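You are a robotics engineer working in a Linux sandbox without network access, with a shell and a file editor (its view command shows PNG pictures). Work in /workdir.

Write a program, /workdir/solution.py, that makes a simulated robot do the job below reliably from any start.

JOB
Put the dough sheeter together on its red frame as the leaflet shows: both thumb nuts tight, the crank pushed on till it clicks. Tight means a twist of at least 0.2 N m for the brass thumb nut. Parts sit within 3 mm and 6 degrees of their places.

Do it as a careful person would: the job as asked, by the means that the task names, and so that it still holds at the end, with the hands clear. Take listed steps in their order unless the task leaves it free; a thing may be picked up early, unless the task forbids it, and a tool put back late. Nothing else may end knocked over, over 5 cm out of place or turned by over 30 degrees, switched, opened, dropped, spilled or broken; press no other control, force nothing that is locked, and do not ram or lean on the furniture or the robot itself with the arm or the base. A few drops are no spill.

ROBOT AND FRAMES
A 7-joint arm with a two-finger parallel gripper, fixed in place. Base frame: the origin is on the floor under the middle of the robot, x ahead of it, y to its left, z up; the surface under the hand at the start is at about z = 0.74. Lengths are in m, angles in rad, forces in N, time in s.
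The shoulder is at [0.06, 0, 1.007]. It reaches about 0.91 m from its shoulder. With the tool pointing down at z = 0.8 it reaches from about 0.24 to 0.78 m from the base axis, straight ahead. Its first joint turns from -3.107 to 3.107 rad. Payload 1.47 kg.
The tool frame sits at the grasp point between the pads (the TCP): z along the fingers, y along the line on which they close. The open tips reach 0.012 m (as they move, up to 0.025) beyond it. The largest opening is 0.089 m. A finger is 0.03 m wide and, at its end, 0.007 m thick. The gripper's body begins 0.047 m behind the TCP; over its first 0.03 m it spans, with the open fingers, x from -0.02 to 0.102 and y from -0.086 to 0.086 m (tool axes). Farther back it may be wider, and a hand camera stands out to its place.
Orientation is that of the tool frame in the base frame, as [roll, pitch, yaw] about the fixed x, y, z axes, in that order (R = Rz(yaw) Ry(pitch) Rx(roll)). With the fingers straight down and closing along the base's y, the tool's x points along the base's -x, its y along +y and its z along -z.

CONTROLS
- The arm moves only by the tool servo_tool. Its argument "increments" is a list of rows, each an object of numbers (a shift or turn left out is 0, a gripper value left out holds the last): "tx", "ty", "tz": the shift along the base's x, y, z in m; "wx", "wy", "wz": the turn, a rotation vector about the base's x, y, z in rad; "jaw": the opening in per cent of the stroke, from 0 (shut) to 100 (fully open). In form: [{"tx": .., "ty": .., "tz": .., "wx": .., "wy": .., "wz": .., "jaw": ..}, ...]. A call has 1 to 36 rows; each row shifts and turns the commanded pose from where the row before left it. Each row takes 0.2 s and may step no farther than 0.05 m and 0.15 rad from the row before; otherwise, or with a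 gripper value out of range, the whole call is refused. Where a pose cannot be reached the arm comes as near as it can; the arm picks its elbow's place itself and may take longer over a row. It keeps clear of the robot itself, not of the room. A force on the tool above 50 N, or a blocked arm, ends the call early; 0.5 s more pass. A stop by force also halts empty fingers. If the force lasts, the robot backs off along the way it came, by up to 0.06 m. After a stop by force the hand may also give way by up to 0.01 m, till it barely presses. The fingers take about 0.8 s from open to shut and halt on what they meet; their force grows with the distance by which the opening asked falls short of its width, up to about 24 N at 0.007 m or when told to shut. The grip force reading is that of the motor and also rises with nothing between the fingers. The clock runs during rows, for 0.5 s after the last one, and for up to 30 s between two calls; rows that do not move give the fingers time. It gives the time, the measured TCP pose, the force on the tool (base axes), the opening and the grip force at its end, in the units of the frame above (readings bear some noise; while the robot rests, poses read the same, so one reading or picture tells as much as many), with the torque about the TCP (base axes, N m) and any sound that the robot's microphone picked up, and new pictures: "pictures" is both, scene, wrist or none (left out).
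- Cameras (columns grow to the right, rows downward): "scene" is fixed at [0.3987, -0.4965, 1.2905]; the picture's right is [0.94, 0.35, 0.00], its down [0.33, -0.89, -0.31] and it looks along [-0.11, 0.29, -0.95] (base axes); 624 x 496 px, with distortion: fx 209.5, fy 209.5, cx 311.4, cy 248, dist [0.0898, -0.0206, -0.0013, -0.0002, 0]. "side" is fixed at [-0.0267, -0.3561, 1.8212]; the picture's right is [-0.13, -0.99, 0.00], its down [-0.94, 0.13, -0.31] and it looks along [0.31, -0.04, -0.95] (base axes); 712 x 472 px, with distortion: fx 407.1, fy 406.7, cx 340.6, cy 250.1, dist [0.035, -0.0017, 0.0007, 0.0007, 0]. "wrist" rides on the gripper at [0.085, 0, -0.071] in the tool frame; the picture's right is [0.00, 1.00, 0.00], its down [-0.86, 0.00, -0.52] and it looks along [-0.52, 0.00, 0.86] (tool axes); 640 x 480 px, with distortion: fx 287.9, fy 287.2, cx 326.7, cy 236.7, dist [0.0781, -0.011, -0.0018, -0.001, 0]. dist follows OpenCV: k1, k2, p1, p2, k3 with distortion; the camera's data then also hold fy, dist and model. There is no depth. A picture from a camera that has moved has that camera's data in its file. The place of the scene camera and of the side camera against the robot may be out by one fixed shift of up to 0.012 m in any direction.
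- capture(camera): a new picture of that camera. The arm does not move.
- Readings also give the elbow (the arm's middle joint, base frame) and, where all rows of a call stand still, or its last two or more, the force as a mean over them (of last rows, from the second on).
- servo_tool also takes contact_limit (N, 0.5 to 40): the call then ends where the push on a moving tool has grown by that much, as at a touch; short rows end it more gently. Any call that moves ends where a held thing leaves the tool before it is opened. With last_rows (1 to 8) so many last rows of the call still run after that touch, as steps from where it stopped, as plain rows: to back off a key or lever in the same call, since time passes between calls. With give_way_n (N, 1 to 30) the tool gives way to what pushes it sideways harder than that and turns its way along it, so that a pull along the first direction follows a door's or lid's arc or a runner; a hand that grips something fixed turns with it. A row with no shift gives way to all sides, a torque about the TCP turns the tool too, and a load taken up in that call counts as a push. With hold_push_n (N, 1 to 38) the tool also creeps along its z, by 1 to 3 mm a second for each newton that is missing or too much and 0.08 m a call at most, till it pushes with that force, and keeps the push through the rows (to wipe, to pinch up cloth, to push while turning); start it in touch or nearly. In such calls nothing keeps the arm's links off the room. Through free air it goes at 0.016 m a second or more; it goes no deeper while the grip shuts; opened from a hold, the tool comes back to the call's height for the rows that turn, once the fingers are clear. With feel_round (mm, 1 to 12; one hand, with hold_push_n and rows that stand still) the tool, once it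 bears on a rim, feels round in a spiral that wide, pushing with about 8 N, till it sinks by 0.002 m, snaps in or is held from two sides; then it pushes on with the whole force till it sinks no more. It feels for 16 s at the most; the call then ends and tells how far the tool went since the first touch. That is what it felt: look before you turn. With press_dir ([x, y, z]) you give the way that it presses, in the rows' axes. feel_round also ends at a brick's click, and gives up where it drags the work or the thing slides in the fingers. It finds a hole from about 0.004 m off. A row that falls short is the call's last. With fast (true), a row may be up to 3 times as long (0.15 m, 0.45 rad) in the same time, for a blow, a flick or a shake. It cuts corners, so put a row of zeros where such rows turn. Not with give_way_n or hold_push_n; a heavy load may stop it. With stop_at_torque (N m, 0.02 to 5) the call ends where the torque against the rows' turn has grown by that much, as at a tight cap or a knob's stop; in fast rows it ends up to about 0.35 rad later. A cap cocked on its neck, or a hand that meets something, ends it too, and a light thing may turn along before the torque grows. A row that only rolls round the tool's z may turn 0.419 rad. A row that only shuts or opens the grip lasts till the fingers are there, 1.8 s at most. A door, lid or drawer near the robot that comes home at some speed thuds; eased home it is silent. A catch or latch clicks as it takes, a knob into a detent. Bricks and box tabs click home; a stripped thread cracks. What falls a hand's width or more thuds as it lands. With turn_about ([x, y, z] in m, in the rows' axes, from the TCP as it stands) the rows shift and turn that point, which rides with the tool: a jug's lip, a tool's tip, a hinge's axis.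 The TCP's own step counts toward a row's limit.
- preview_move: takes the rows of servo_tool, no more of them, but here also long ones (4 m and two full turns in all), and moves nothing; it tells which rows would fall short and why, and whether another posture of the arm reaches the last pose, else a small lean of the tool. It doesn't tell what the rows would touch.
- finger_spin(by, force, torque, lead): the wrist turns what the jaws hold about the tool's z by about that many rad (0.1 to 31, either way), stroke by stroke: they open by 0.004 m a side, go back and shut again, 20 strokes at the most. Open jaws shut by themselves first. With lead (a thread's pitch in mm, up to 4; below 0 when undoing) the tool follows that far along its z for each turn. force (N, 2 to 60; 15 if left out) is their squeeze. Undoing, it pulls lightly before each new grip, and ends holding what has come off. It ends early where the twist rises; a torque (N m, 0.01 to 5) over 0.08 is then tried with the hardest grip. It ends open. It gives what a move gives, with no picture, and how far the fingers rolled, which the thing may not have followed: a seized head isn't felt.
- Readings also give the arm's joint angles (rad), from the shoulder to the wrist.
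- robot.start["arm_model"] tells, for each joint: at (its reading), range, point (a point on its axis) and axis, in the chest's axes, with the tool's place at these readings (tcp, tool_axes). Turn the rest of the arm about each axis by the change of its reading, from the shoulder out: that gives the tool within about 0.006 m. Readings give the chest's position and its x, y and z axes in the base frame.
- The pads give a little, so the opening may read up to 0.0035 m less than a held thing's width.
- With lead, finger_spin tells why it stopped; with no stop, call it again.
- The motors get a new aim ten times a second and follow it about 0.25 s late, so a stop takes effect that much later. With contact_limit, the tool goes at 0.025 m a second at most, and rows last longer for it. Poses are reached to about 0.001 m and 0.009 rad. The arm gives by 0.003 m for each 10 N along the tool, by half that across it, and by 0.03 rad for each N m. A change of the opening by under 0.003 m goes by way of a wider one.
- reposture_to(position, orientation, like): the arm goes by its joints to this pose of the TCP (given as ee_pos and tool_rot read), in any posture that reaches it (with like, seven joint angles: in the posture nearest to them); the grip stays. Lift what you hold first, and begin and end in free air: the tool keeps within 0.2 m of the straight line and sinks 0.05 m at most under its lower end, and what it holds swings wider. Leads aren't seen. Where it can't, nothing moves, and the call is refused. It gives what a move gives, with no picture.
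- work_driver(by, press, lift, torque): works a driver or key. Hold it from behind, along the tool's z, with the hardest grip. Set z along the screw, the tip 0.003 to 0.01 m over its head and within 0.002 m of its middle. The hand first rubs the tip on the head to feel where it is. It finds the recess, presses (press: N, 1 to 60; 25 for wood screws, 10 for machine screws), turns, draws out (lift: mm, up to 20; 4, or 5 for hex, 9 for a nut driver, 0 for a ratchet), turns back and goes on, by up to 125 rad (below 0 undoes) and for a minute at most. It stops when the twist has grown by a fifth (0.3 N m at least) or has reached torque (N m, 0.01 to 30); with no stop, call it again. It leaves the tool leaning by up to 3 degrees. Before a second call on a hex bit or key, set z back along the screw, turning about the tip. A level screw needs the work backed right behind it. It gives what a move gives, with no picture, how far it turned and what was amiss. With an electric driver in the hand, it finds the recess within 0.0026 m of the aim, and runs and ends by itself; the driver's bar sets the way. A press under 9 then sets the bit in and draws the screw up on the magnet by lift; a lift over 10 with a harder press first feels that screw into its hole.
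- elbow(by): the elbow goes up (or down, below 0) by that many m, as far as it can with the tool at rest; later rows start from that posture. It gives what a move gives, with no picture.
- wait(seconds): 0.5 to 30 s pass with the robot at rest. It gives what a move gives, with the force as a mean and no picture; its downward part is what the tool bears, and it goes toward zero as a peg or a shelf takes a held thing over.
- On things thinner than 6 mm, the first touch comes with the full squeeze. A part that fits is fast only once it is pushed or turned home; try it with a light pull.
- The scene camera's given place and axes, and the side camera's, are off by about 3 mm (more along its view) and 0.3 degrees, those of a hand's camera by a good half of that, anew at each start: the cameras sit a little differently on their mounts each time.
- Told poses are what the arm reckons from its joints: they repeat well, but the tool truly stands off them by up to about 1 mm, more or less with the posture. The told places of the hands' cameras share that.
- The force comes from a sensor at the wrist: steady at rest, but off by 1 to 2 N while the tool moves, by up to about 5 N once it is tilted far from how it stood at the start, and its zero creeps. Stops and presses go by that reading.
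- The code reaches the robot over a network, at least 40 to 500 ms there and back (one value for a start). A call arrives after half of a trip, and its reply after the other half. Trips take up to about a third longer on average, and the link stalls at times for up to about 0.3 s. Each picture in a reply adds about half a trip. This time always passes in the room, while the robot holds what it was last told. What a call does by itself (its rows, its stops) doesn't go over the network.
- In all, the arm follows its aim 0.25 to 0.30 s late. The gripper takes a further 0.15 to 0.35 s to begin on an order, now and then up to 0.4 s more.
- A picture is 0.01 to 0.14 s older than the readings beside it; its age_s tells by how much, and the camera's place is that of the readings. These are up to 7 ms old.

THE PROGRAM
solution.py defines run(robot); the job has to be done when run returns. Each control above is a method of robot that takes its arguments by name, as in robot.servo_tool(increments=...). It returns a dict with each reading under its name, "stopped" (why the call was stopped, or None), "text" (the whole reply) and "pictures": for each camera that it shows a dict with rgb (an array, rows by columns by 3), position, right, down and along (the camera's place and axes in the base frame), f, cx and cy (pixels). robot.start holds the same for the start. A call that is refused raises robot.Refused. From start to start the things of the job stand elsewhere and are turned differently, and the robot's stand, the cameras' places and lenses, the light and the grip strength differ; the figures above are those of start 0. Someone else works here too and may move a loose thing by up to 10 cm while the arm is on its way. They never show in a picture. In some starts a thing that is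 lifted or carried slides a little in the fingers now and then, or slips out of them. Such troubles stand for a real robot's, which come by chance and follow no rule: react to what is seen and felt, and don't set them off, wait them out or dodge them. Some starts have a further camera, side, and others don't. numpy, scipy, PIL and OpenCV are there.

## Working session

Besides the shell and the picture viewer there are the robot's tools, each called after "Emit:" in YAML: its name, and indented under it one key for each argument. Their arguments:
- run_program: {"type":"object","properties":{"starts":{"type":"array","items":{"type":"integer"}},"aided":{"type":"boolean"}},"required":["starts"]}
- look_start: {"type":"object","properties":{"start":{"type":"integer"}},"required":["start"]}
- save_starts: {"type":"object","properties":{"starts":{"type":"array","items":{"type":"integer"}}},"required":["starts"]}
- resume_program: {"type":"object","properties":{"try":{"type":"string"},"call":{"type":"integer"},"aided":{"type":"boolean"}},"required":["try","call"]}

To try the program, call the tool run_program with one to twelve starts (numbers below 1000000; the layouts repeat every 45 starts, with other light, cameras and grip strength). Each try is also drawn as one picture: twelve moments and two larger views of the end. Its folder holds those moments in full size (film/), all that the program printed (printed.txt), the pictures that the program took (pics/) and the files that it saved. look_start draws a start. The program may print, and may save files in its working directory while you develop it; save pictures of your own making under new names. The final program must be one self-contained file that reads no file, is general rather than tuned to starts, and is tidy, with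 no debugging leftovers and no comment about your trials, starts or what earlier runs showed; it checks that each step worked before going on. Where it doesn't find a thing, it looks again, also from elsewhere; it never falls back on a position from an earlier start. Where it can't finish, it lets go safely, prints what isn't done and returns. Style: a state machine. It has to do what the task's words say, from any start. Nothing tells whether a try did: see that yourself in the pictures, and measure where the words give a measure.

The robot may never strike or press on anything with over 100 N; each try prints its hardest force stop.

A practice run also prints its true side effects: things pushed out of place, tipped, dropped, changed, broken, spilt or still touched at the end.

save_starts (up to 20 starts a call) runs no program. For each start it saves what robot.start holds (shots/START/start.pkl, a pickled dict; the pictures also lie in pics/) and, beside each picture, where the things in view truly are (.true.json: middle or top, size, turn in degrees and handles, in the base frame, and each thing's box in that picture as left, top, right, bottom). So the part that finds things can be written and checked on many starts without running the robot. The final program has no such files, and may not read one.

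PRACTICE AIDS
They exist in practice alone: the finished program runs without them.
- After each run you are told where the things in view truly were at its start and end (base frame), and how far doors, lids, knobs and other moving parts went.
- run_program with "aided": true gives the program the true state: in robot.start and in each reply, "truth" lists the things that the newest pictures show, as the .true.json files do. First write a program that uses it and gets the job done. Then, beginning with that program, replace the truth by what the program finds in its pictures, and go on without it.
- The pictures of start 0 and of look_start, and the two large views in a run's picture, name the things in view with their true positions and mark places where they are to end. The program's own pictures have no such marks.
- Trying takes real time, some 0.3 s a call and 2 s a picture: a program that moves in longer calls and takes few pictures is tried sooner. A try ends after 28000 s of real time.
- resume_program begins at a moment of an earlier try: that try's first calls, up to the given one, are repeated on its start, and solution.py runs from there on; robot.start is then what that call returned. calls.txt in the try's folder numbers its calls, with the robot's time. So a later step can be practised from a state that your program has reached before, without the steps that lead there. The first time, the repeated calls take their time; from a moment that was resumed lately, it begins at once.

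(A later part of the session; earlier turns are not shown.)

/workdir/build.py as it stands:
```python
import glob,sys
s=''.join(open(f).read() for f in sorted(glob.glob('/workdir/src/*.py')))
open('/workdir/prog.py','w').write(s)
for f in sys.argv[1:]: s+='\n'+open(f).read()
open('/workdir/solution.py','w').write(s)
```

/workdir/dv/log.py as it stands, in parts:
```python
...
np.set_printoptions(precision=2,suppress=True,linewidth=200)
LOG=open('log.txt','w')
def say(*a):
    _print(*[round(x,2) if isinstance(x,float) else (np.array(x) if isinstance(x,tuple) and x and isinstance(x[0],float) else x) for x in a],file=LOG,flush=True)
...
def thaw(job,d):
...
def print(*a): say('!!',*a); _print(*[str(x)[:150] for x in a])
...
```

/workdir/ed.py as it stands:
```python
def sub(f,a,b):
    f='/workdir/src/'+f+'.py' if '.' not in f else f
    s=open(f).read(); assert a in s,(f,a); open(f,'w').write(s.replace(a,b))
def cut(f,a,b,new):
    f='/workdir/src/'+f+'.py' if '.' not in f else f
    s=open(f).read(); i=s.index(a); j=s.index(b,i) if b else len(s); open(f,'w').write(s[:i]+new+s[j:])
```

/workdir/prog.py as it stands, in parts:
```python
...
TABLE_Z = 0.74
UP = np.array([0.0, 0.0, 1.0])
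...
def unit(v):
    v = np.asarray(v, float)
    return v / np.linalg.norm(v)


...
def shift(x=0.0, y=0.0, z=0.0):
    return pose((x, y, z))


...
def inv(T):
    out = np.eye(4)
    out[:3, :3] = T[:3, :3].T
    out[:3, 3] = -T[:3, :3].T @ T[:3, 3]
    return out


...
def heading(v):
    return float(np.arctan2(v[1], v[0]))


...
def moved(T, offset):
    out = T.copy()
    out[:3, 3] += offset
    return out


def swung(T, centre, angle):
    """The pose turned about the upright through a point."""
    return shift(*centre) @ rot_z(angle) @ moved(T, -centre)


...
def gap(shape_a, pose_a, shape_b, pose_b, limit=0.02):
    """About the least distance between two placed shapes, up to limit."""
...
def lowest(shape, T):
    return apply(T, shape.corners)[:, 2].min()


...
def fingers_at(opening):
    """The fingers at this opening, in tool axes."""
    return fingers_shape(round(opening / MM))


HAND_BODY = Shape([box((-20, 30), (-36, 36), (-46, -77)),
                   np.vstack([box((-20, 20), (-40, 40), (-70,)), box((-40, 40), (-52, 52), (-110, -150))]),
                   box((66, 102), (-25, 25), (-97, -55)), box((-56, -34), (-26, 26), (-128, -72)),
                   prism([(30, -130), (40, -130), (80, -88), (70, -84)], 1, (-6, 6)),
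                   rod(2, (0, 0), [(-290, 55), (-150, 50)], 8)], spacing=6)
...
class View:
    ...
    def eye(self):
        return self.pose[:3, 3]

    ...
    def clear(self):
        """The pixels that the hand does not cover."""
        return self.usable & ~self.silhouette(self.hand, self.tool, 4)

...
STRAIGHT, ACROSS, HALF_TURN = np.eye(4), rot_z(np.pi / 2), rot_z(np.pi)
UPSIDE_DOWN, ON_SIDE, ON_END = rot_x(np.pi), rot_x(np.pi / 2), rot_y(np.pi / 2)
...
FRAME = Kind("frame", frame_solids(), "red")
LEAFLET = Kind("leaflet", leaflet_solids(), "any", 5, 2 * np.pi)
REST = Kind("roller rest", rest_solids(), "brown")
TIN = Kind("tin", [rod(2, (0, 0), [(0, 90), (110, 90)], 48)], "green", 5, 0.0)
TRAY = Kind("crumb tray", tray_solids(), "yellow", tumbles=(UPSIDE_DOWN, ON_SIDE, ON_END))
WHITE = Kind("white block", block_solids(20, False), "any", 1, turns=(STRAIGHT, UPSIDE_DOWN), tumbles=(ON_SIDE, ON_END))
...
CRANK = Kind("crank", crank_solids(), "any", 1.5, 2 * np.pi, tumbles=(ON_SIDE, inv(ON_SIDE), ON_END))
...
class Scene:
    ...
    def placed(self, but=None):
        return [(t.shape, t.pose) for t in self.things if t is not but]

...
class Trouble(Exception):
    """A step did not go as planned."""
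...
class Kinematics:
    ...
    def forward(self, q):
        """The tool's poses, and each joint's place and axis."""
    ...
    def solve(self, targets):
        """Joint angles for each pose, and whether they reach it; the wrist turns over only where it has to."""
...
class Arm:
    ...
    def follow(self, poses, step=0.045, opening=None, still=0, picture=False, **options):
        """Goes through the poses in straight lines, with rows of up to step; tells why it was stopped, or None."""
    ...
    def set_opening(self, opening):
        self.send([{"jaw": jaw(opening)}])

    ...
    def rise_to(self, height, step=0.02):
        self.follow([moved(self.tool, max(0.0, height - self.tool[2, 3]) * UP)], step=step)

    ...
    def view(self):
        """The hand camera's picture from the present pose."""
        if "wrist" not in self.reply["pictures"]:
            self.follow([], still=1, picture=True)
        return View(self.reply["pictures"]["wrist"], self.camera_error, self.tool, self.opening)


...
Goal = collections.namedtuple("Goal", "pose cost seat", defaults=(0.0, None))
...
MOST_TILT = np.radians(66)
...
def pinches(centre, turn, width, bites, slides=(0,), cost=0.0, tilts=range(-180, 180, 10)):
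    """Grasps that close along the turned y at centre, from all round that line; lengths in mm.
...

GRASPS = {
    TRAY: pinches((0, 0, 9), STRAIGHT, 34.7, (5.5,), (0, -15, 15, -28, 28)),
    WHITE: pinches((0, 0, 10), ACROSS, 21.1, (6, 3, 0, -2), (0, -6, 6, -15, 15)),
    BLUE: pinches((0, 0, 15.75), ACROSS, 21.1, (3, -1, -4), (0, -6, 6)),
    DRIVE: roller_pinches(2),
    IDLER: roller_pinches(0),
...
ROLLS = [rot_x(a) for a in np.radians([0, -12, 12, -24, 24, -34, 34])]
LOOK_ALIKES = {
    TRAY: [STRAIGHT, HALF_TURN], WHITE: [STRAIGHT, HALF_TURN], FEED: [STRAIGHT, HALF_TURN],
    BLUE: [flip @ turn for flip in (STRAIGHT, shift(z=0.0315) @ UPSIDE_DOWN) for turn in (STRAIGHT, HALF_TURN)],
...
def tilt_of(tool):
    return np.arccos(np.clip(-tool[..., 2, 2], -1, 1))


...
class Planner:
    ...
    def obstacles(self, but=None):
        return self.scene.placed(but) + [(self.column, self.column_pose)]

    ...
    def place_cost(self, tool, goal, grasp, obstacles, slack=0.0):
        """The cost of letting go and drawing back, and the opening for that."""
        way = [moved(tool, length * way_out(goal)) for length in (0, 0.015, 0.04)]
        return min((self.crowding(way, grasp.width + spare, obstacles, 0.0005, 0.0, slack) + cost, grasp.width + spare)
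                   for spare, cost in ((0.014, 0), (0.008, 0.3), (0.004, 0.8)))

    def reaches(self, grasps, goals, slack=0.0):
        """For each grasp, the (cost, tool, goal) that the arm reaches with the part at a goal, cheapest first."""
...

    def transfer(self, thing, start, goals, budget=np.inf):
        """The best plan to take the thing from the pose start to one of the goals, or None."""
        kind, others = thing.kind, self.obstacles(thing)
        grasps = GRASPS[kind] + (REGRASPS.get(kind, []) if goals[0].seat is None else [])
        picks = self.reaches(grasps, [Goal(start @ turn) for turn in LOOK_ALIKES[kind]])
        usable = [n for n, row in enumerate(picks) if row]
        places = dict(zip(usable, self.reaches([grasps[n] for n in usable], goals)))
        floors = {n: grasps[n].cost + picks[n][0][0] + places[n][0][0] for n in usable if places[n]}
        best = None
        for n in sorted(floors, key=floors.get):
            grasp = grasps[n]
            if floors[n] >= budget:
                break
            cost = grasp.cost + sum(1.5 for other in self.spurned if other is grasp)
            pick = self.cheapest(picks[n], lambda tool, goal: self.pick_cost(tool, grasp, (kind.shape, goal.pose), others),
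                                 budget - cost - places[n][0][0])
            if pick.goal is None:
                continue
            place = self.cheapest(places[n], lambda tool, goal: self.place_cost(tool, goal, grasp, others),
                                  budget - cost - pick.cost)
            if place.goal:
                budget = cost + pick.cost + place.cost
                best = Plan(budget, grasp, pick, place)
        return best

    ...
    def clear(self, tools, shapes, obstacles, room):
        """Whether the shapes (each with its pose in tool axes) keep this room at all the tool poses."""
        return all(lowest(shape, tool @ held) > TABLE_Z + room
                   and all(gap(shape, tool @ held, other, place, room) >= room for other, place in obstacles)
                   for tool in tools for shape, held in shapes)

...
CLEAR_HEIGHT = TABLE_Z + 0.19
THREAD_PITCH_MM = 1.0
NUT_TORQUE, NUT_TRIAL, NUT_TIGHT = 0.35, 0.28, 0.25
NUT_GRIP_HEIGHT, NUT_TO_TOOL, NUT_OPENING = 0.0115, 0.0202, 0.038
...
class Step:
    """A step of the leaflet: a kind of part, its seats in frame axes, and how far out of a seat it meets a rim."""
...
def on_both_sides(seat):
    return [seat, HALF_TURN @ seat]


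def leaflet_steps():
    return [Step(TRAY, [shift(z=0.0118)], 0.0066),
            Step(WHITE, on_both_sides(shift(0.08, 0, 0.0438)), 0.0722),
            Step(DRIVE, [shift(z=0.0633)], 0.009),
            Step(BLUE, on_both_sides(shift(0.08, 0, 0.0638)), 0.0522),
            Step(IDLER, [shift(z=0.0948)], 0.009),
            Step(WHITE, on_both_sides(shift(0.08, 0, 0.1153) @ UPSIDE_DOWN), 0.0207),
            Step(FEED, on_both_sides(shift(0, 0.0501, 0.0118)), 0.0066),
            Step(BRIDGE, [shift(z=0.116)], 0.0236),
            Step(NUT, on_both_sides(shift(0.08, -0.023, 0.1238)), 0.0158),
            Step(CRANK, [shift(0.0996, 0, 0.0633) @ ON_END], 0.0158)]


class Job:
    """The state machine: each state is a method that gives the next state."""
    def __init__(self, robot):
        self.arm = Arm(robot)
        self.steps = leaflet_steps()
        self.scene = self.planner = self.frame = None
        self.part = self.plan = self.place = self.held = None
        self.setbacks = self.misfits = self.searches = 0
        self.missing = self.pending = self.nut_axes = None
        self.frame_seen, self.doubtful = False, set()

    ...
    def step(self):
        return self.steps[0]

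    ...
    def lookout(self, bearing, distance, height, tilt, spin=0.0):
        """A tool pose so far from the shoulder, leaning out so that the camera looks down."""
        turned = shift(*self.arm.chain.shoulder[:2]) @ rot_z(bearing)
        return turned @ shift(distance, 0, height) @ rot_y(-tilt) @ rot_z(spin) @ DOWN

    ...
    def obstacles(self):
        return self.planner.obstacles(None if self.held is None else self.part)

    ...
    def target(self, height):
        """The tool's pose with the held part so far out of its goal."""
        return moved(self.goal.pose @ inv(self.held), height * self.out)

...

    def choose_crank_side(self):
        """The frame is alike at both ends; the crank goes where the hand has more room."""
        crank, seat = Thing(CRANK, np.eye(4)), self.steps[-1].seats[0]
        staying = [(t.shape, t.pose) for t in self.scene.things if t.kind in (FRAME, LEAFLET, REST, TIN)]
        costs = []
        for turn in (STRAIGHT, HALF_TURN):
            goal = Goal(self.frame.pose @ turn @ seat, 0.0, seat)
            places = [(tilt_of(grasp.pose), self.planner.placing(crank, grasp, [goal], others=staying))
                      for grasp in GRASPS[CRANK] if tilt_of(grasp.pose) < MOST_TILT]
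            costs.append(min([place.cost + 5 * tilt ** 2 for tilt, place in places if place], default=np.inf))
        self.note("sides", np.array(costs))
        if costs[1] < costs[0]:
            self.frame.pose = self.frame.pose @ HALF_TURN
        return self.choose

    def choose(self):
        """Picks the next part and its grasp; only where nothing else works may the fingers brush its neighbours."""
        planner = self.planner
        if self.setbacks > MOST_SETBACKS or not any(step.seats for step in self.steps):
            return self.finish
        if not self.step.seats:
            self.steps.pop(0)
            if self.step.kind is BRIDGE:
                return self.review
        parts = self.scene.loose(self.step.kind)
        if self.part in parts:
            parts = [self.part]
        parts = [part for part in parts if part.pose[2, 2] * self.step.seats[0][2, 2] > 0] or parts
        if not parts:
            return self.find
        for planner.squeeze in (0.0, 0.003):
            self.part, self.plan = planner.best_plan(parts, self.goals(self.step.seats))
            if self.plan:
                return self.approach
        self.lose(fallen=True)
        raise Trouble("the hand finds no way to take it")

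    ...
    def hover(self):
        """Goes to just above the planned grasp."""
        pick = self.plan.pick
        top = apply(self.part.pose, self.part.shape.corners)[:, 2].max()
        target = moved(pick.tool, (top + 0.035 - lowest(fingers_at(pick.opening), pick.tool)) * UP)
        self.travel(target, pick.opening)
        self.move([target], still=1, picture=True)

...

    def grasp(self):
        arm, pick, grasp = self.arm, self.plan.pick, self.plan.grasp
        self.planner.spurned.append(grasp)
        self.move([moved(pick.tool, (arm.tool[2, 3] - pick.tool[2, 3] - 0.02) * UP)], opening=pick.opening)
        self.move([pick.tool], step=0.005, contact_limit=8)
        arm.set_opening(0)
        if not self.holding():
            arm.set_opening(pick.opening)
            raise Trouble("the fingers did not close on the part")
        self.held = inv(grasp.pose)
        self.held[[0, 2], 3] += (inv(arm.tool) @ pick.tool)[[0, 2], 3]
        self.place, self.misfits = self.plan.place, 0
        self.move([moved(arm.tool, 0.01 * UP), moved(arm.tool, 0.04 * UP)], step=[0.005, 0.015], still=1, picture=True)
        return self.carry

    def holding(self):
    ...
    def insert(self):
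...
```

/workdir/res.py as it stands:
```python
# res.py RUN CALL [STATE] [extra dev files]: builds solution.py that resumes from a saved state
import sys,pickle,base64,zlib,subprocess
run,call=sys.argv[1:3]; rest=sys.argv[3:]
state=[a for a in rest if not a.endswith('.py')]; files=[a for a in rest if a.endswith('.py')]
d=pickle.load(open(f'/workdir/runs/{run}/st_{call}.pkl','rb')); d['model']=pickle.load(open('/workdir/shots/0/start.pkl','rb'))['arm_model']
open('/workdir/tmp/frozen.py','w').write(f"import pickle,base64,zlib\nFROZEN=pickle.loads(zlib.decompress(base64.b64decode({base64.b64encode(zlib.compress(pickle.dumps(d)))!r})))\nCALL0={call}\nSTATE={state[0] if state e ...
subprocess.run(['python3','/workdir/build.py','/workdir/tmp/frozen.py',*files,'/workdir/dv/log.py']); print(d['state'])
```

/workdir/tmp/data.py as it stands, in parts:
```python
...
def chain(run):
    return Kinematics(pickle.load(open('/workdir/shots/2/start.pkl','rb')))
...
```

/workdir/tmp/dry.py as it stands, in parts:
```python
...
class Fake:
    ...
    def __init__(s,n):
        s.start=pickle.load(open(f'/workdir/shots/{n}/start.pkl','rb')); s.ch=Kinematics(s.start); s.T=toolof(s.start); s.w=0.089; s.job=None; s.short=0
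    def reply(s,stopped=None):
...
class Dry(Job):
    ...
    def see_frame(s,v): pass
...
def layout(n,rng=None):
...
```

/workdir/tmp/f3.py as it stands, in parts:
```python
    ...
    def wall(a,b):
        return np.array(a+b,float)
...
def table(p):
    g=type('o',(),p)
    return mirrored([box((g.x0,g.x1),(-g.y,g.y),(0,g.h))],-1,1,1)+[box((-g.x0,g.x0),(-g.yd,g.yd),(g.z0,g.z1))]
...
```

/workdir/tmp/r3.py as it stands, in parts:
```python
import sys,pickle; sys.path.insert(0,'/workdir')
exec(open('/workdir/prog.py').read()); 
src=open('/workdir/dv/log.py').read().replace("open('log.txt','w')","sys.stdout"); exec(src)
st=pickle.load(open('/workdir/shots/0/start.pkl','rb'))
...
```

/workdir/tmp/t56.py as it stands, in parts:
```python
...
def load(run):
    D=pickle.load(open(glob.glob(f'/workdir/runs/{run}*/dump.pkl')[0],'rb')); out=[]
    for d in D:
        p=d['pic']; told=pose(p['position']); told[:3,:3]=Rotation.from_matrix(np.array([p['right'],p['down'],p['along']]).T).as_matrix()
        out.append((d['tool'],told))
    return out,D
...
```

```bash
cd /workdir; cat ed.py; cat > tmp/e1.py <<'E'
import sys; sys.path.insert(0,'/workdir')
from ed import *
sub('g_plan','''GRASPS = {
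''','''GRASPS = {
    FRAME: pinches((80, 0, 44), ACROSS, 11.8, (4, -6, -16), (0,), tilts=range(-30, 31, 10)),
''')
sub('g_plan','''LOOK_ALIKES = {
    TRAY''','''LOOK_ALIKES = {
    FRAME: [STRAIGHT], TRAY''')
cut('h_job','    def choose_crank_side(self):','    def choose(self):','''    def costs_at(self, place):
        """With the frame at this place: what its two posts cost the arm, and the crank at either of its ends."""
        staying = [(t.shape, t.pose) for t in self.scene.things if t.kind in (LEAFLET, REST, TIN)] + [(FRAME.shape, place)]
        blocks, cranks = ([self.planner.ease(kind, Goal(place @ seat, 0.0, seat), staying) for seat in on_both_sides(seat)]
                          for kind, seat in ((WHITE, LOW_BLOCK_SEAT), (CRANK, CRANK_SEAT)))
        return sum(blocks), cranks

    def size_up(self):
        """Sees whether the arm can work on the frame where it stands, or else a little farther along its length."""
        frame, others = self.frame, self.planner.obstacles(self.frame)
        places = [frame.pose]
        for way in (1, -1):
            lane = (frame.pose @ shift(way * length) for length in np.linspace(0, MOST_SLIDE, 5)[1:])
            places += itertools.takewhile(
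                lambda T: all(gap(frame.shape, T, shape, place, 0.006) >= 0.006 for shape, place in others), lane)
        costs = [posts + min(cranks) for posts, cranks in map(self.costs_at, places)]
        self.note("places", np.array([(inv(frame.pose) @ T)[0, 3] * 1000 for T in places]), np.array(costs))
        if min(costs) < costs[0] - WORTH_A_SLIDE:
            goal = places[int(np.argmin(costs))]
            leading = STRAIGHT if (inv(frame.pose) @ goal)[0, 3] > 0 else HALF_TURN
            frame.pose = frame.pose @ leading
            self.part, self.plan = frame, self.planner.transfer(frame, frame.pose, [Goal(goal @ leading)])
        return self.slide_frame if self.plan else self.choose_crank_side

    def slide_frame(self):
        """Draws the frame over the table by its leading wall."""
        arm, frame, plan = self.arm, self.frame, self.plan
        self.pending = self.choose_crank_side
        self.hover()
        self.see_frame([arm.view()])
        self.close_on_part()
        gripped, self.frame_seen = arm.tool, False
        arm.follow([moved(gripped, (plan.place.tool - plan.pick.tool)[:3, 3])], step=0.003, contact_limit=25)
        arm.follow([], still=3, give_way_n=2)
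        frame.pose = moved(frame.pose, (arm.tool - gripped)[:3, 3] * [1, 1, 0])
        arm.set_opening(plan.pick.opening)
        arm.rise_to(TABLE_Z + 0.2, 0.015)
        return self.find_frame

    def choose_crank_side(self):
        """The frame is alike at both ends; the crank goes where the hand has more room."""
        costs = self.costs_at(self.frame.pose)[1]
        self.note("sides", np.array(costs))
        if costs[1] < costs[0]:
            self.frame.pose = self.frame.pose @ HALF_TURN
        self.part = self.pending = None
        return self.choose

''')
sub('h_job','''        self.searches = 0
        return self.choose_crank_side''','''        self.searches = 0
        return self.size_up''')
sub('h_job','''    def grasp(self):
        arm, pick, grasp = self.arm, self.plan.pick, self.plan.grasp
        self.planner.spurned.append(grasp)
''','''    def close_on_part(self):
        arm, pick = self.arm, self.plan.pick
''')
sub('h_job','''            raise Trouble("the fingers did not close on the part")
''','''            raise Trouble("the fingers did not close on the part")

    def grasp(self):
        arm, pick, grasp = self.arm, self.plan.pick, self.plan.grasp
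        self.planner.spurned.append(grasp)
        self.close_on_part()
''')
sub('h_job','''Step(WHITE, on_both_sides(shift(0.08, 0, 0.0438)), 0.0722)''','''Step(WHITE, on_both_sides(LOW_BLOCK_SEAT), 0.0722)''')
sub('h_job','''[shift(0.0996, 0, 0.0633) @ ON_END]''','''[CRANK_SEAT]''')
sub('h_job','''THREAD_PITCH_MM = 1.0
''','''MOST_SLIDE, WORTH_A_SLIDE = 0.04, 3.0
LOW_BLOCK_SEAT, CRANK_SEAT = shift(0.08, 0, 0.0438), shift(0.0996, 0, 0.0633) @ ON_END
THREAD_PITCH_MM = 1.0
''')
sub('g_plan','''    def transfer(self, thing''','''    def ease(self, kind, goal, others):
        """The least cost of bringing a part of this kind to the goal, with a grasp that can take it off the table."""
        grasps, best = [grasp for grasp in GRASPS[kind] if tilt_of(grasp.pose) < MOST_TILT], np.inf
        options = [(row[0][0] + grasp.cost + 5 * tilt_of(grasp.pose) ** 2, row[0][1], grasp)
                   for grasp, row in zip(grasps, self.reaches(grasps, [goal])) if row]
        for cost, tool, grasp in sorted(options, key=first):
            if cost < best:
                best = min(best, cost + self.place_cost(tool, goal, grasp, others)[0])
        return best

    def transfer(self, thing''')
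E
python3 tmp/e1.py; python3 build.py; cd tmp; cat > d31.py <<'E'
from dry import *
np.set_printoptions(precision=1,suppress=True,linewidth=200)
Dry.note=lambda s,*a:print('  ',*a)
for n in map(int,sys.argv[1:]):
    t=time.time(); job=layout(n); print(n,job.size_up().__name__,f'{time.time()-t:.0f}s', job.plan and (job.plan.cost,tilt_of(job.plan.pick.tool),job.plan.pick.tool[:3,3]*1000,job.plan.pick.opening),flush=True)
E
export OMP_NUM_THREADS=1; python3 d31.py 29 27 7 9 3 0 > a.txt & python3 d31.py 30 24 26 17 18 10 >b.txt; wait; cat a.txt b.txt
```

```text
def sub(f,a,b):
    f='/workdir/src/'+f+'.py' if '.' not in f else f
    s=open(f).read(); assert a in s,(f,a); open(f,'w').write(s.replace(a,b))
def cut(f,a,b,new):
    f='/workdir/src/'+f+'.py' if '.' not in f else f
    s=open(f).read(); i=s.index(a); j=s.index(b,i) if b else len(s); open(f,'w').write(s[:i]+new+s[j:])
   places [  0.  10.  20.  30.  40. -10. -20.] [ inf  inf  inf  inf 12.2  inf  inf]
29 slide_frame 8s (np.float64(1.3980508764213133), np.float64(0.17453292519943317), array([629.1,   0.5, 824.4]), 0.027800000000000002)
   places [  0.  10.  20.  30.  40. -10. -20. -30.] [16.5 17.2 17.5  inf  inf 16.2 16.  15.7]
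27 choose_crank_side 13s None
   places [  0.  10.  20. -10. -20. -30.] [13.  12.8 12.6 13.2 13.5 13.7]
7 choose_crank_side 10s None
   places [  0.  10.  20.  30.  40. -10. -20. -30. -40.] [9.3 9.3 9.3 9.3 9.3 9.3 9.3 9.3 9.3]
9 choose_crank_side 10s None
   places [  0.  10.  20. -10. -20. -30. -40.] [10.1 10.1 10.2 10.1 10.3 10.4 10.5]
3 choose_crank_side 11s None
   places [  0.  10.  20.  30.  40. -10. -20. -30. -40.] [8.3 8.3 8.3 8.3 8.3 8.3 8.3 8.3 8.3]
0 choose_crank_side 10s None
   places [  0.  10.  20. -10. -20. -30. -40.] [ inf  inf  inf  inf  inf  inf 12.2]
30 slide_frame 8s (np.float64(1.4281271263983544), np.float64(0.17453292519943317), array([614.2, 131.4, 824.4]), 0.027800000000000002)
   places [  0.  10.  20. -10. -20. -30. -40.] [15.6  inf  inf 15.1 13.6 13.5 11. ]
24 slide_frame 10s (np.float64(1.768823166697884), np.float64(0.17453292519943317), array([382.5, 463.2, 824.4]), 0.027800000000000002)
   places [  0.  10.  20. -10. -20. -30. -40.] [11.4 11.4 11.4 11.6 11.9 12.1 12.3]
26 choose_crank_side 11s None
   places [  0.  10.  20. -10. -20.] [12.1 11.9 11.7 12.3 12.5]
17 choose_crank_side 9s None
   places [  0.  10.  20.  30.  40. -10.] [13.2 12.9 12.7 12.4 12.2 13.4]
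18 choose_crank_side 9s None
   places [  0.  10.  20.  30.  40. -10. -20. -30. -40.] [8.8 8.8 8.8 8.8 8.8 8.8 8.8 8.7 8.3]
10 choose_crank_side 10s None
```

```bash
cd /workdir; ls runs/046_start29/st_*; ls dv; cat > dv/stop_choose.py <<'E'
STOP=lambda job,state: state==job.choose
E
python3 res.py 046_start29 31 size_up dv/stop_choose.py
```

```text
runs/046_start29/st_31.pkl
runs/046_start29/st_40.pkl
runs/046_start29/st_47.pkl
runs/046_start29/st_56.pkl
cfg39.py
crank.py
fold.py
log.py
nut.py
stop.py
stress.py
survey.py
t39.py
t41.py
t44.py
track.py
tuck.py
approach
```

Emit:
resume_program:
  try: "046_start29"
  call: 31

```text
start 29: the program ran to its end; ended at 128 s after 15 calls; force stops 0; side effects: none; picture: runs/048_start29/film.png
truly, at the start (base frame, m): sheeter frame middle [0.709, 0.009, 0.81], turned -179.0 degrees; crumb tray middle [0.515, -0.212, 0.749], turned 92.0 degrees; long drive roller middle [0.63, 0.255, 0.763], turned -7.0 degrees; short roller middle [0.702, 0.257, 0.763], turned -7.0 degrees; white bearing block middle [0.575, -0.129, 0.75], turned -122.0 degrees; white bearing block middle [0.504, -0.308, 0.75], turned -65.0 degrees; blue gap block middle [0.519, 0.026, 0.756], turned 140.0 degrees; feed table middle [0.509, 0.179, 0.781], turned 10.0 degrees; white bearing block middle [0.819, -0.282, 0.75], turned -10.0 degrees; white bearing block middle [0.573, -0.419, 0.75], turned -64.0 degrees; blue gap block middle [0.481, -0.427, 0.756], turned 2.0 degrees; feed table middle [0.472, 0.355, 0.781], turned 164.0 degrees; top bridge middle [0.69, -0.233, 0.755], turned 89.0 degrees; brass thumb nut middle [0.698, -0.431, 0.748], turned 111.0 degrees; brass thumb nut middle [0.644, -0.501, 0.748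], turned -44.0 degrees; crank middle [0.577, -0.226, 0.771], turned 79.0 degrees
truly, at the end (base frame, m): sheeter frame middle [0.677, 0.007, 0.81], turned 179.0 degrees; crumb tray middle [0.515, -0.212, 0.749], turned 92.0 degrees; long drive roller middle [0.63, 0.255, 0.763], turned -7.0 degrees; short roller middle [0.702, 0.257, 0.763], turned -7.0 degrees; white bearing block middle [0.575, -0.129, 0.75], turned -122.0 degrees; white bearing block middle [0.504, -0.308, 0.75], turned -65.0 degrees; blue gap block middle [0.519, 0.026, 0.756], turned 140.0 degrees; feed table middle [0.509, 0.179, 0.781], turned 10.0 degrees; white bearing block middle [0.819, -0.282, 0.75], turned -10.0 degrees; white bearing block middle [0.573, -0.419, 0.75], turned -64.0 degrees; blue gap block middle [0.481, -0.427, 0.756], turned 2.0 degrees; feed table middle [0.472, 0.355, 0.781], turned 164.0 degrees; top bridge middle [0.69, -0.233, 0.755], turned 89.0 degrees; brass thumb nut middle [0.698, -0.431, 0.748], turned 111.0 degrees; brass thumb nut middle [0.644, -0.501, 0.748], turned -44.0 degrees; crank middle [0.577, -0.226, 0.771], turned 79.0 degrees
left: [('crumb tray', 1), ('white block', 2)]
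```

```bash
cd /workdir; cut -c1-330 runs/048_start29/log.txt
```

```text
== size_up crumb tray cpu0 MB98
   places [  0.  10.  20.  30.  40. -10. -20. -30. -40.] [  inf   inf   inf   inf 12.19   inf   inf   inf   inf]
== slide_frame crumb tray cpu17 MB99
   #32 t91.0 servo29  [629.4  -0.3 941.6] F [0.3 0.5 0.1] M [-0.06  0.04  0.  ] w28.1 q357 [-0.27  0.3   1.35] el 1.26  
   #33 t92.0 servo2  [629.    0.4 940.4] F [0.  0.2 0.2] M [-0.03  0.    0.  ] w28.1 q357 [-0.27  0.29  1.35] el 1.26 PIC 
   frame 0.55 432.64 [-0.12  0.56 -0.14  0.07 -0.05  0.16]
   #34 t93.5 servo1  [630.2   0.5 920.2] F [0.1 0.2 0.1] M [-0.02  0.02  0.01] w28.1 q357 [-0.26  0.31  1.33] el 1.26  
   #35 t98.2 servo20 {'contact_limit': 8} [630.4   0.4 823.7] F [0.  0.3 0.2] M [-0.06  0.01  0.01] w28.1 q357 [-0.23  0.37  1.26] el 1.24  
   #36 t99.6 servo1  [629.5   0.4 824.7] F [-2.2  0.1  0.4] M [-0.05  0.14  0.05] w11.8 q357 [-0.23  0.37  1.26] el 1.24  
   #37 t103.1 servo14 {'contact_limit': 25} [596.1   1.  825.8] F [14.5  0.1  0.2] M [ 0.14 -0.13  0.01] w11.8 q357 [-0.24  0.37  1.25] el 1.25  
   #38 t104.3 servo3 {'give_way_n': 2} [596.4   1.  825.8] F [1.6 1.5 1.8] M [ 0.03 -0.12 -0.12] w11.8 q357 [-0.24  0.37  1.25] el 1.25  
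   #39 t105.6 servo1  [595.7   0.7 824.4] F [-0.1  0.   0.2] M [-0.02 -0.02 -0.01] w28.1 q357 [-0.24  0.37  1.25] el 1.25  
   #40 t107.8 servo8  [595.9   0.4 940.8] F [0.  0.5 0.3] M [-0.09  0.    0.01] w28.1 q357 [-0.27  0.27  1.35] el 1.28  
== find_frame crumb tray cpu17 MB131
   #41 t110.5 servo5  [676.1   9.8 998.9] F [0.  0.1 0.2] M [-0.02 -0.01  0.  ] w88.8 q357 [-0.32  0.16  1.81] el 1.24 PIC 
   #42 t114.7 servo17  [ 675.5    7.7 1000.5] F [-0.2  0.2  0. ] M [-0.03 -0.04  0.01] w88.8 q357 [-0.03  0.01 -0.01] el 1.24 PIC 
   #43 t118.9 servo17  [ 676.5    8.8 1000.1] F [-0.2  0.3  0. ] M [-0.05 -0.02  0.  ] w88.8 q357 [ 0.27 -0.13 -1.83] el 1.24 PIC 
== recover crumb tray cpu21 MB179
   #44 t123.7 servo1  [ 676.4    9.1 1000.5] F [-0.1  0.3  0.2] M [-0.05 -0.02  0.  ] w88.8 q357 [ 0.27 -0.13 -1.82] el 1.24  
   #45 t125.3 servo5  [ 677.1    9.1 1099.9] F [-0.1  0.1  0.1] M [-0.01 -0.02  0.01] w88.8 q357 [ 0.26 -0.16 -1.84] el 1.21  
   #46 t128.3 repos0  [ 480.2    5.  1099.5] F [-0.2  0.2  0.2] M [-0.02 -0.03  0.  ] w88.8 q357 [ 0.01  0.   -0.  ] el 1.3  
== choose_crank_side crumb tray cpu21 MB179
   sides [7.96  inf]
!! left: [('crumb tray', 1), ('white block', 2)]
```

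```bash
cd /workdir; grep -n "crank" runs/046_start27/log.txt | head -12; awk '/== choose crank/{f=1} f' runs/046_start27/log.txt | cut -c1-220 | grep -v "^   #" | head -50; cat > tmp/r4.py <<'E'
import sys,pickle; sys.path.insert(0,'/workdir')
exec(open('/workdir/prog.py').read()); 
src=open('/workdir/dv/log.py').read().replace("open('log.txt','w')","sys.stdout"); exec(src)
st=pickle.load(open('/workdir/shots/27/start.pkl','rb'))
class R: start=st
job=Job(R); d=pickle.load(open('/workdir/runs/046_start27/st_369.pkl','rb')); thaw(job,d)
for t in job.scene.things: say(t.kind.name,t.middle*1000)
p=job.plan; say(p.place.tool[:3,3]*1000,np.degrees(tilt_of(p.place.tool)),p.place.tool[:3,:3],job.arm.chain.solve([p.place.tool]))
job.held=inv(p.grasp.pose); job.place=p.place
self=job; target=job.target(job.step.entry+0.015)
arm, shoulder = self.arm, self.arm.chain.shoulder
shapes=[(fingers_at(0.022),np.eye(4)),(HAND_BODY,np.eye(4)),(job.part.shape,job.held)]
things = self.scene.placed(but=self.part)
for turn, skew in itertools.product((0.7, -0.7, 1.0, -1.0, 1.3, -1.3), (0.0, 0.3, -0.3, 0.55, -0.55)):
    arc = [swung(moved(target, 0.005 * UP), shoulder, angle) for angle in np.linspace(turn, 0, 12)]
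    outward = unit((arc[0][:3, 3] - shoulder) * [1, 1, 0])
    above = self.lookout(heading(outward), 0.42, 1.07, 0.0)
    beside = moved(swung(arc[0], arc[0][:3, 3], skew), 0.05 * (outward + UP))
    (upright, folded, last), reached = arm.chain.solve([above, beside, target])
    say(turn,skew,reached,folded,last,self.planner.clear(arm.chain.forward(np.linspace(upright, folded, 16))[0], shapes, things, 0.03),self.planner.clear(arc, shapes, things, 0.008))
say('low',[lowest(s,target@h)-TABLE_Z for s,h in shapes])
E
cd tmp; OMP_NUM_THREADS=1 python3 r4.py
```

```text
31:cam [-0.29 -0.58 -0.94 -1.36  0.04  1.06] frame50 leafl62 tin21 topbr57 crumb55 blueb48 blueb45 thumb61 thumb59 short56 short40 longd11 rolle25 feedt57 feedt54 crank65 white51 white47 white46 white45
32:== choose_crank_side crumb tray cpu111 MB471
743:== approach crank cpu616 MB471
749:== grasp crank cpu616 MB471
752:!! crank, grasp: stopped in row 14: the force on the tool changed by as much as was asked; the commanded pose now lies on the row's line, as far along as the tool got
753:== recover crank cpu616 MB471
757:== choose crank cpu616 MB471
759:== approach crank cpu618 MB471
764:== grasp crank cpu618 MB471
769:== carry crank cpu618 MB471
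773:== set_down crank cpu619 MB471
777:== release crank cpu619 MB471
== choose crank cpu616 MB471
   plan 15.5 grasp 0.0 pick 0.8 tilt 30 open 38 place 13.1 tilt 60
== approach crank cpu618 MB471
   look 0.55 [ 0.7  -0.2  -0.02 -0.01  0.07 -3.68]
   plan 15.5 grasp 0.0 pick 0.9 tilt 30 open 38 place 13.1 tilt 60
== grasp crank cpu618 MB471
== carry crank cpu618 MB471
   held 0.46 [-0.29 -0.16 -0.27  2.03 -0.02  0.04] [0.46 0.39 0.39 0.34 0.33]
== set_down crank cpu619 MB471
   held 0.45 [ 0.09 -0.08  0.1  -0.38  0.22 -1.34] [0.45 0.39 0.32 0.38 0.27]
== release crank cpu619 MB471
== choose crank cpu619 MB471
   plan 6.9 grasp 0.0 pick 0.4 tilt 20 open 38 place 6.5 tilt 20
== approach crank cpu619 MB471
   look 0.5 [-0.   -0.17 -0.84 -4.01 -0.09  0.1 ]
   plan 6.9 grasp 0.0 pick 0.4 tilt 20 open 38 place 6.5 tilt 20
== grasp crank cpu621 MB471
== carry crank cpu621 MB471
   held 0.51 [-0.41  0.09 -0.39  2.14 -0.14 -1.65] [0.51 0.46 0.48 0.47 0.46]
!! crank, carry: the arm finds no way to fold
== recover crank cpu621 MB471
== carry crank cpu621 MB471
   held 0.49 [-0.12  0.19 -0.12  1.41 -0.09 -2.35] [0.49 0.44 0.46 0.44 0.4 ]
!! crank, carry: the arm finds no way to fold
== recover crank cpu622 MB471
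== carry crank cpu622 MB471
   held 0.48 [ 0.03 -0.12  0.02  0.89 -0.06 -1.07] [0.48 0.47 0.45 0.43 0.42]
== set_down crank cpu623 MB471
   held 0.51 [-0.01  0.09  0.01  0.12  0.01  0.29] [0.51 0.45 0.48 0.46 0.45]
== release crank cpu623 MB471
== choose crank cpu623 MB471
   plan 6.9 grasp 0.0 pick 0.4 tilt 20 open 38 place 6.5 tilt 20
== approach crank cpu623 MB471
   look 0.47 [  0.01  -0.49   0.81 -13.52   0.03   0.19]
   plan 6.9 grasp 0.0 pick 0.4 tilt 20 open 38 place 6.5 tilt 20
== grasp crank cpu624 MB471
== carry crank cpu624 MB471
   held 0.51 [-0.19  0.1  -0.16  1.21  0.01 -0.49] [0.51 0.42 0.43 0.42 0.42]
!! crank, carry: the arm finds no way to fold
== recover crank cpu625 MB471
== carry crank cpu625 MB471
   held 0.53 [-0.29  0.06 -0.27  0.87 -0.01  0.82] [0.53 0.39 0.48 0.47 0.39]
!! crank, carry: the arm finds no way to fold
== recover crank cpu626 MB471
== carry crank cpu626 MB471
   held 0.48 [ 0.16  0.02 -0.86 -0.43 -0.86  0.05] [0.48 0.41 0.48 0.42 0.4 ]
== set_down crank cpu626 MB471
   held 0.5 [ 0.04  0.4   0.04  1.04 -0.    0.33] [0.5  0.45 0.48 0.47 0.44]
== release crank cpu626 MB471
== choose crank cpu626 MB471
frame [466.86 -21.21 809.97]
leaflet [ 704.74 -142.33  869.31]
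tin [ 743.94 -576.64  795.01]
roller rest [558.44 232.99 748.01]
crumb tray [466.88 -21.21 760.92]
white block [546.67 -15.67 794.01]
white block [387.06 -26.75 793.92]
long drive roller [455.99 -21.97 803.46]
blue block [387.04 -26.76 819.67]
blue block [546.66 -15.67 819.76]
short roller [466.84 -21.21 834.97]
white block [387.03 -26.76 845.42]
white block [546.64 -15.67 845.51]
feed table [470.34 -71.19 793.12]
feed table [463.4   28.77 793.12]
top bridge [466.82 -21.22 871.07]
thumb nut [548.22 -38.62 872.59]
thumb nut [385.42  -3.81 872.5 ]
crank [ 454.   -258.    770.55]
[340.45 -29.99 802.21] 20.03 [[-0.94 -0.07  0.34]
 [-0.07  1.    0.02]
 [-0.34 -0.   -0.94]] (array([[-0.27, -0.12, -0.11,  2.72, -2.58, -0.26, -0.98]]), array([ True]))
0.7 0.0 [ True  True  True] [ 0.56 -0.65 -0.    3.07  0.19  0.38  2.76] [-0.17 -0.21 -0.24  2.81 -2.69 -0.25 -0.9 ] True True
0.7 0.3 [ True  True  True] [ 0.52 -0.61 -0.    3.03  0.42  0.46  2.24] [-0.17 -0.21 -0.24  2.81 -2.69 -0.25 -0.9 ] True True
0.7 -0.3 [ True  True  True] [ 0.62 -0.2   0.03  2.56  3.01 -0.43  0.3 ] [-0.17 -0.21 -0.24  2.81 -2.69 -0.25 -0.9 ] True True
0.7 0.55 [ True  True  True] [ 0.46 -0.56  0.    2.97  0.51  0.56  1.88] [-0.17 -0.21 -0.24  2.81 -2.69 -0.25 -0.9 ] True True
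0.7 -0.55 [ True  True  True] [ 0.6  -0.63  0.    3.05 -0.32  0.41 -2.48] [-0.17 -0.21 -0.24  2.81 -2.69 -0.25 -0.9 ] True True
-0.7 0.0 [ True  True  True] [-0.84 -0.65 -0.    3.07  0.19  0.38  2.76] [-0.17 -0.21 -0.24  2.81 -2.69 -0.25 -0.9 ] True True
-0.7 0.3 [ True  True  True] [-0.88 -0.61 -0.    3.03  0.42  0.46  2.24] [-0.17 -0.21 -0.24  2.81 -2.69 -0.25 -0.9 ] True True
-0.7 -0.3 [ True  True  True] [-0.78 -0.2   0.03  2.56  3.01 -0.43  0.3 ] [-0.17 -0.21 -0.24  2.81 -2.69 -0.25 -0.9 ] True True
-0.7 0.55 [ True  True  True] [-0.94 -0.56  0.    2.97  0.51  0.56  1.88] [-0.17 -0.21 -0.24  2.81 -2.69 -0.25 -0.9 ] True True
-0.7 -0.55 [ True  True  True] [-0.8  -0.63  0.    3.05 -0.32  0.41 -2.48] [-0.17 -0.21 -0.24  2.81 -2.69 -0.25 -0.9 ] True True
1.0 0.0 [ True  True  True] [ 0.86 -0.65 -0.    3.07  0.19  0.38  2.76] [-0.17 -0.21 -0.24  2.81 -2.69 -0.25 -0.9 ] True True
1.0 0.3 [ True  True  True] [ 0.82 -0.61 -0.    3.03  0.42  0.46  2.24] [-0.17 -0.21 -0.24  2.81 -2.69 -0.25 -0.9 ] True True
1.0 -0.3 [ True  True  True] [ 0.92 -0.2   0.03  2.56  3.01 -0.43  0.3 ] [-0.17 -0.21 -0.24  2.81 -2.69 -0.25 -0.9 ] True True
1.0 0.55 [ True  True  True] [ 0.76 -0.56  0.    2.97  0.51  0.56  1.88] [-0.17 -0.21 -0.24  2.81 -2.69 -0.25 -0.9 ] True True
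1.0 -0.55 [ True  True  True] [ 0.9  -0.63  0.    3.05 -0.32  0.41 -2.48] [-0.17 -0.21 -0.24  2.81 -2.69 -0.25 -0.9 ] True True
-1.0 0.0 [ True  True  True] [-1.14 -0.65 -0.    3.07  0.19  0.38  2.76] [-0.17 -0.21 -0.24  2.81 -2.69 -0.25 -0.9 ] True True
-1.0 0.3 [ True  True  True] [-1.18 -0.61 -0.    3.03  0.42  0.46  2.24] [-0.17 -0.21 -0.24  2.81 -2.69 -0.25 -0.9 ] True True
-1.0 -0.3 [ True  True  True] [-1.08 -0.2   0.03  2.56  3.01 -0.43  0.3 ] [-0.17 -0.21 -0.24  2.81 -2.69 -0.25 -0.9 ] True True
-1.0 0.55 [ True  True  True] [-1.24 -0.56  0.    2.97  0.51  0.56  1.88] [-0.17 -0.21 -0.24  2.81 -2.69 -0.25 -0.9 ] True True
-1.0 -0.55 [ True  True  True] [-1.1  -0.63  0.    3.05 -0.32  0.41 -2.48] [-0.17 -0.21 -0.24  2.81 -2.69 -0.25 -0.9 ] True True
1.3 0.0 [ True  True  True] [ 1.16 -0.65 -0.    3.07  0.19  0.38  2.76] [-0.17 -0.21 -0.24  2.81 -2.69 -0.25 -0.9 ] True True
1.3 0.3 [ True  True  True] [ 1.12 -0.61 -0.    3.03  0.42  0.46  2.24] [-0.17 -0.21 -0.24  2.81 -2.69 -0.25 -0.9 ] True True
1.3 -0.3 [ True  True  True] [ 1.22 -0.2   0.03  2.56  3.01 -0.43  0.3 ] [-0.17 -0.21 -0.24  2.81 -2.69 -0.25 -0.9 ] True True
1.3 0.55 [ True  True  True] [ 1.06 -0.56  0.    2.97  0.51  0.56  1.88] [-0.17 -0.21 -0.24  2.81 -2.69 -0.25 -0.9 ] True True
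1.3 -0.55 [ True  True  True] [ 1.2  -0.63  0.    3.05 -0.32  0.41 -2.48] [-0.17 -0.21 -0.24  2.81 -2.69 -0.25 -0.9 ] True True
-1.3 0.0 [ True  True  True] [-1.44 -0.65 -0.    3.07  0.19  0.38  2.76] [-0.17 -0.21 -0.24  2.81 -2.69 -0.25 -0.9 ] True True
-1.3 0.3 [ True  True  True] [-1.48 -0.61 -0.    3.03  0.42  0.46  2.24] [-0.17 -0.21 -0.24  2.81 -2.69 -0.25 -0.9 ] True True
-1.3 -0.3 [ True  True  True] [-1.38 -0.2   0.03  2.56  3.01 -0.43  0.3 ] [-0.17 -0.21 -0.24  2.81 -2.69 -0.25 -0.9 ] True True
-1.3 0.55 [ True  True  True] [-1.54 -0.56  0.    2.97  0.51  0.56  1.88] [-0.17 -0.21 -0.24  2.81 -2.69 -0.25 -0.9 ] True True
-1.3 -0.55 [ True  True  True] [-1.4  -0.63  0.    3.05 -0.32  0.41 -2.48] [-0.17 -0.21 -0.24  2.81 -2.69 -0.25 -0.9 ] True True
low [np.float64(0.035038648345335544), np.float64(0.07892762001811904), np.float64(0.013080724477286587)]
```

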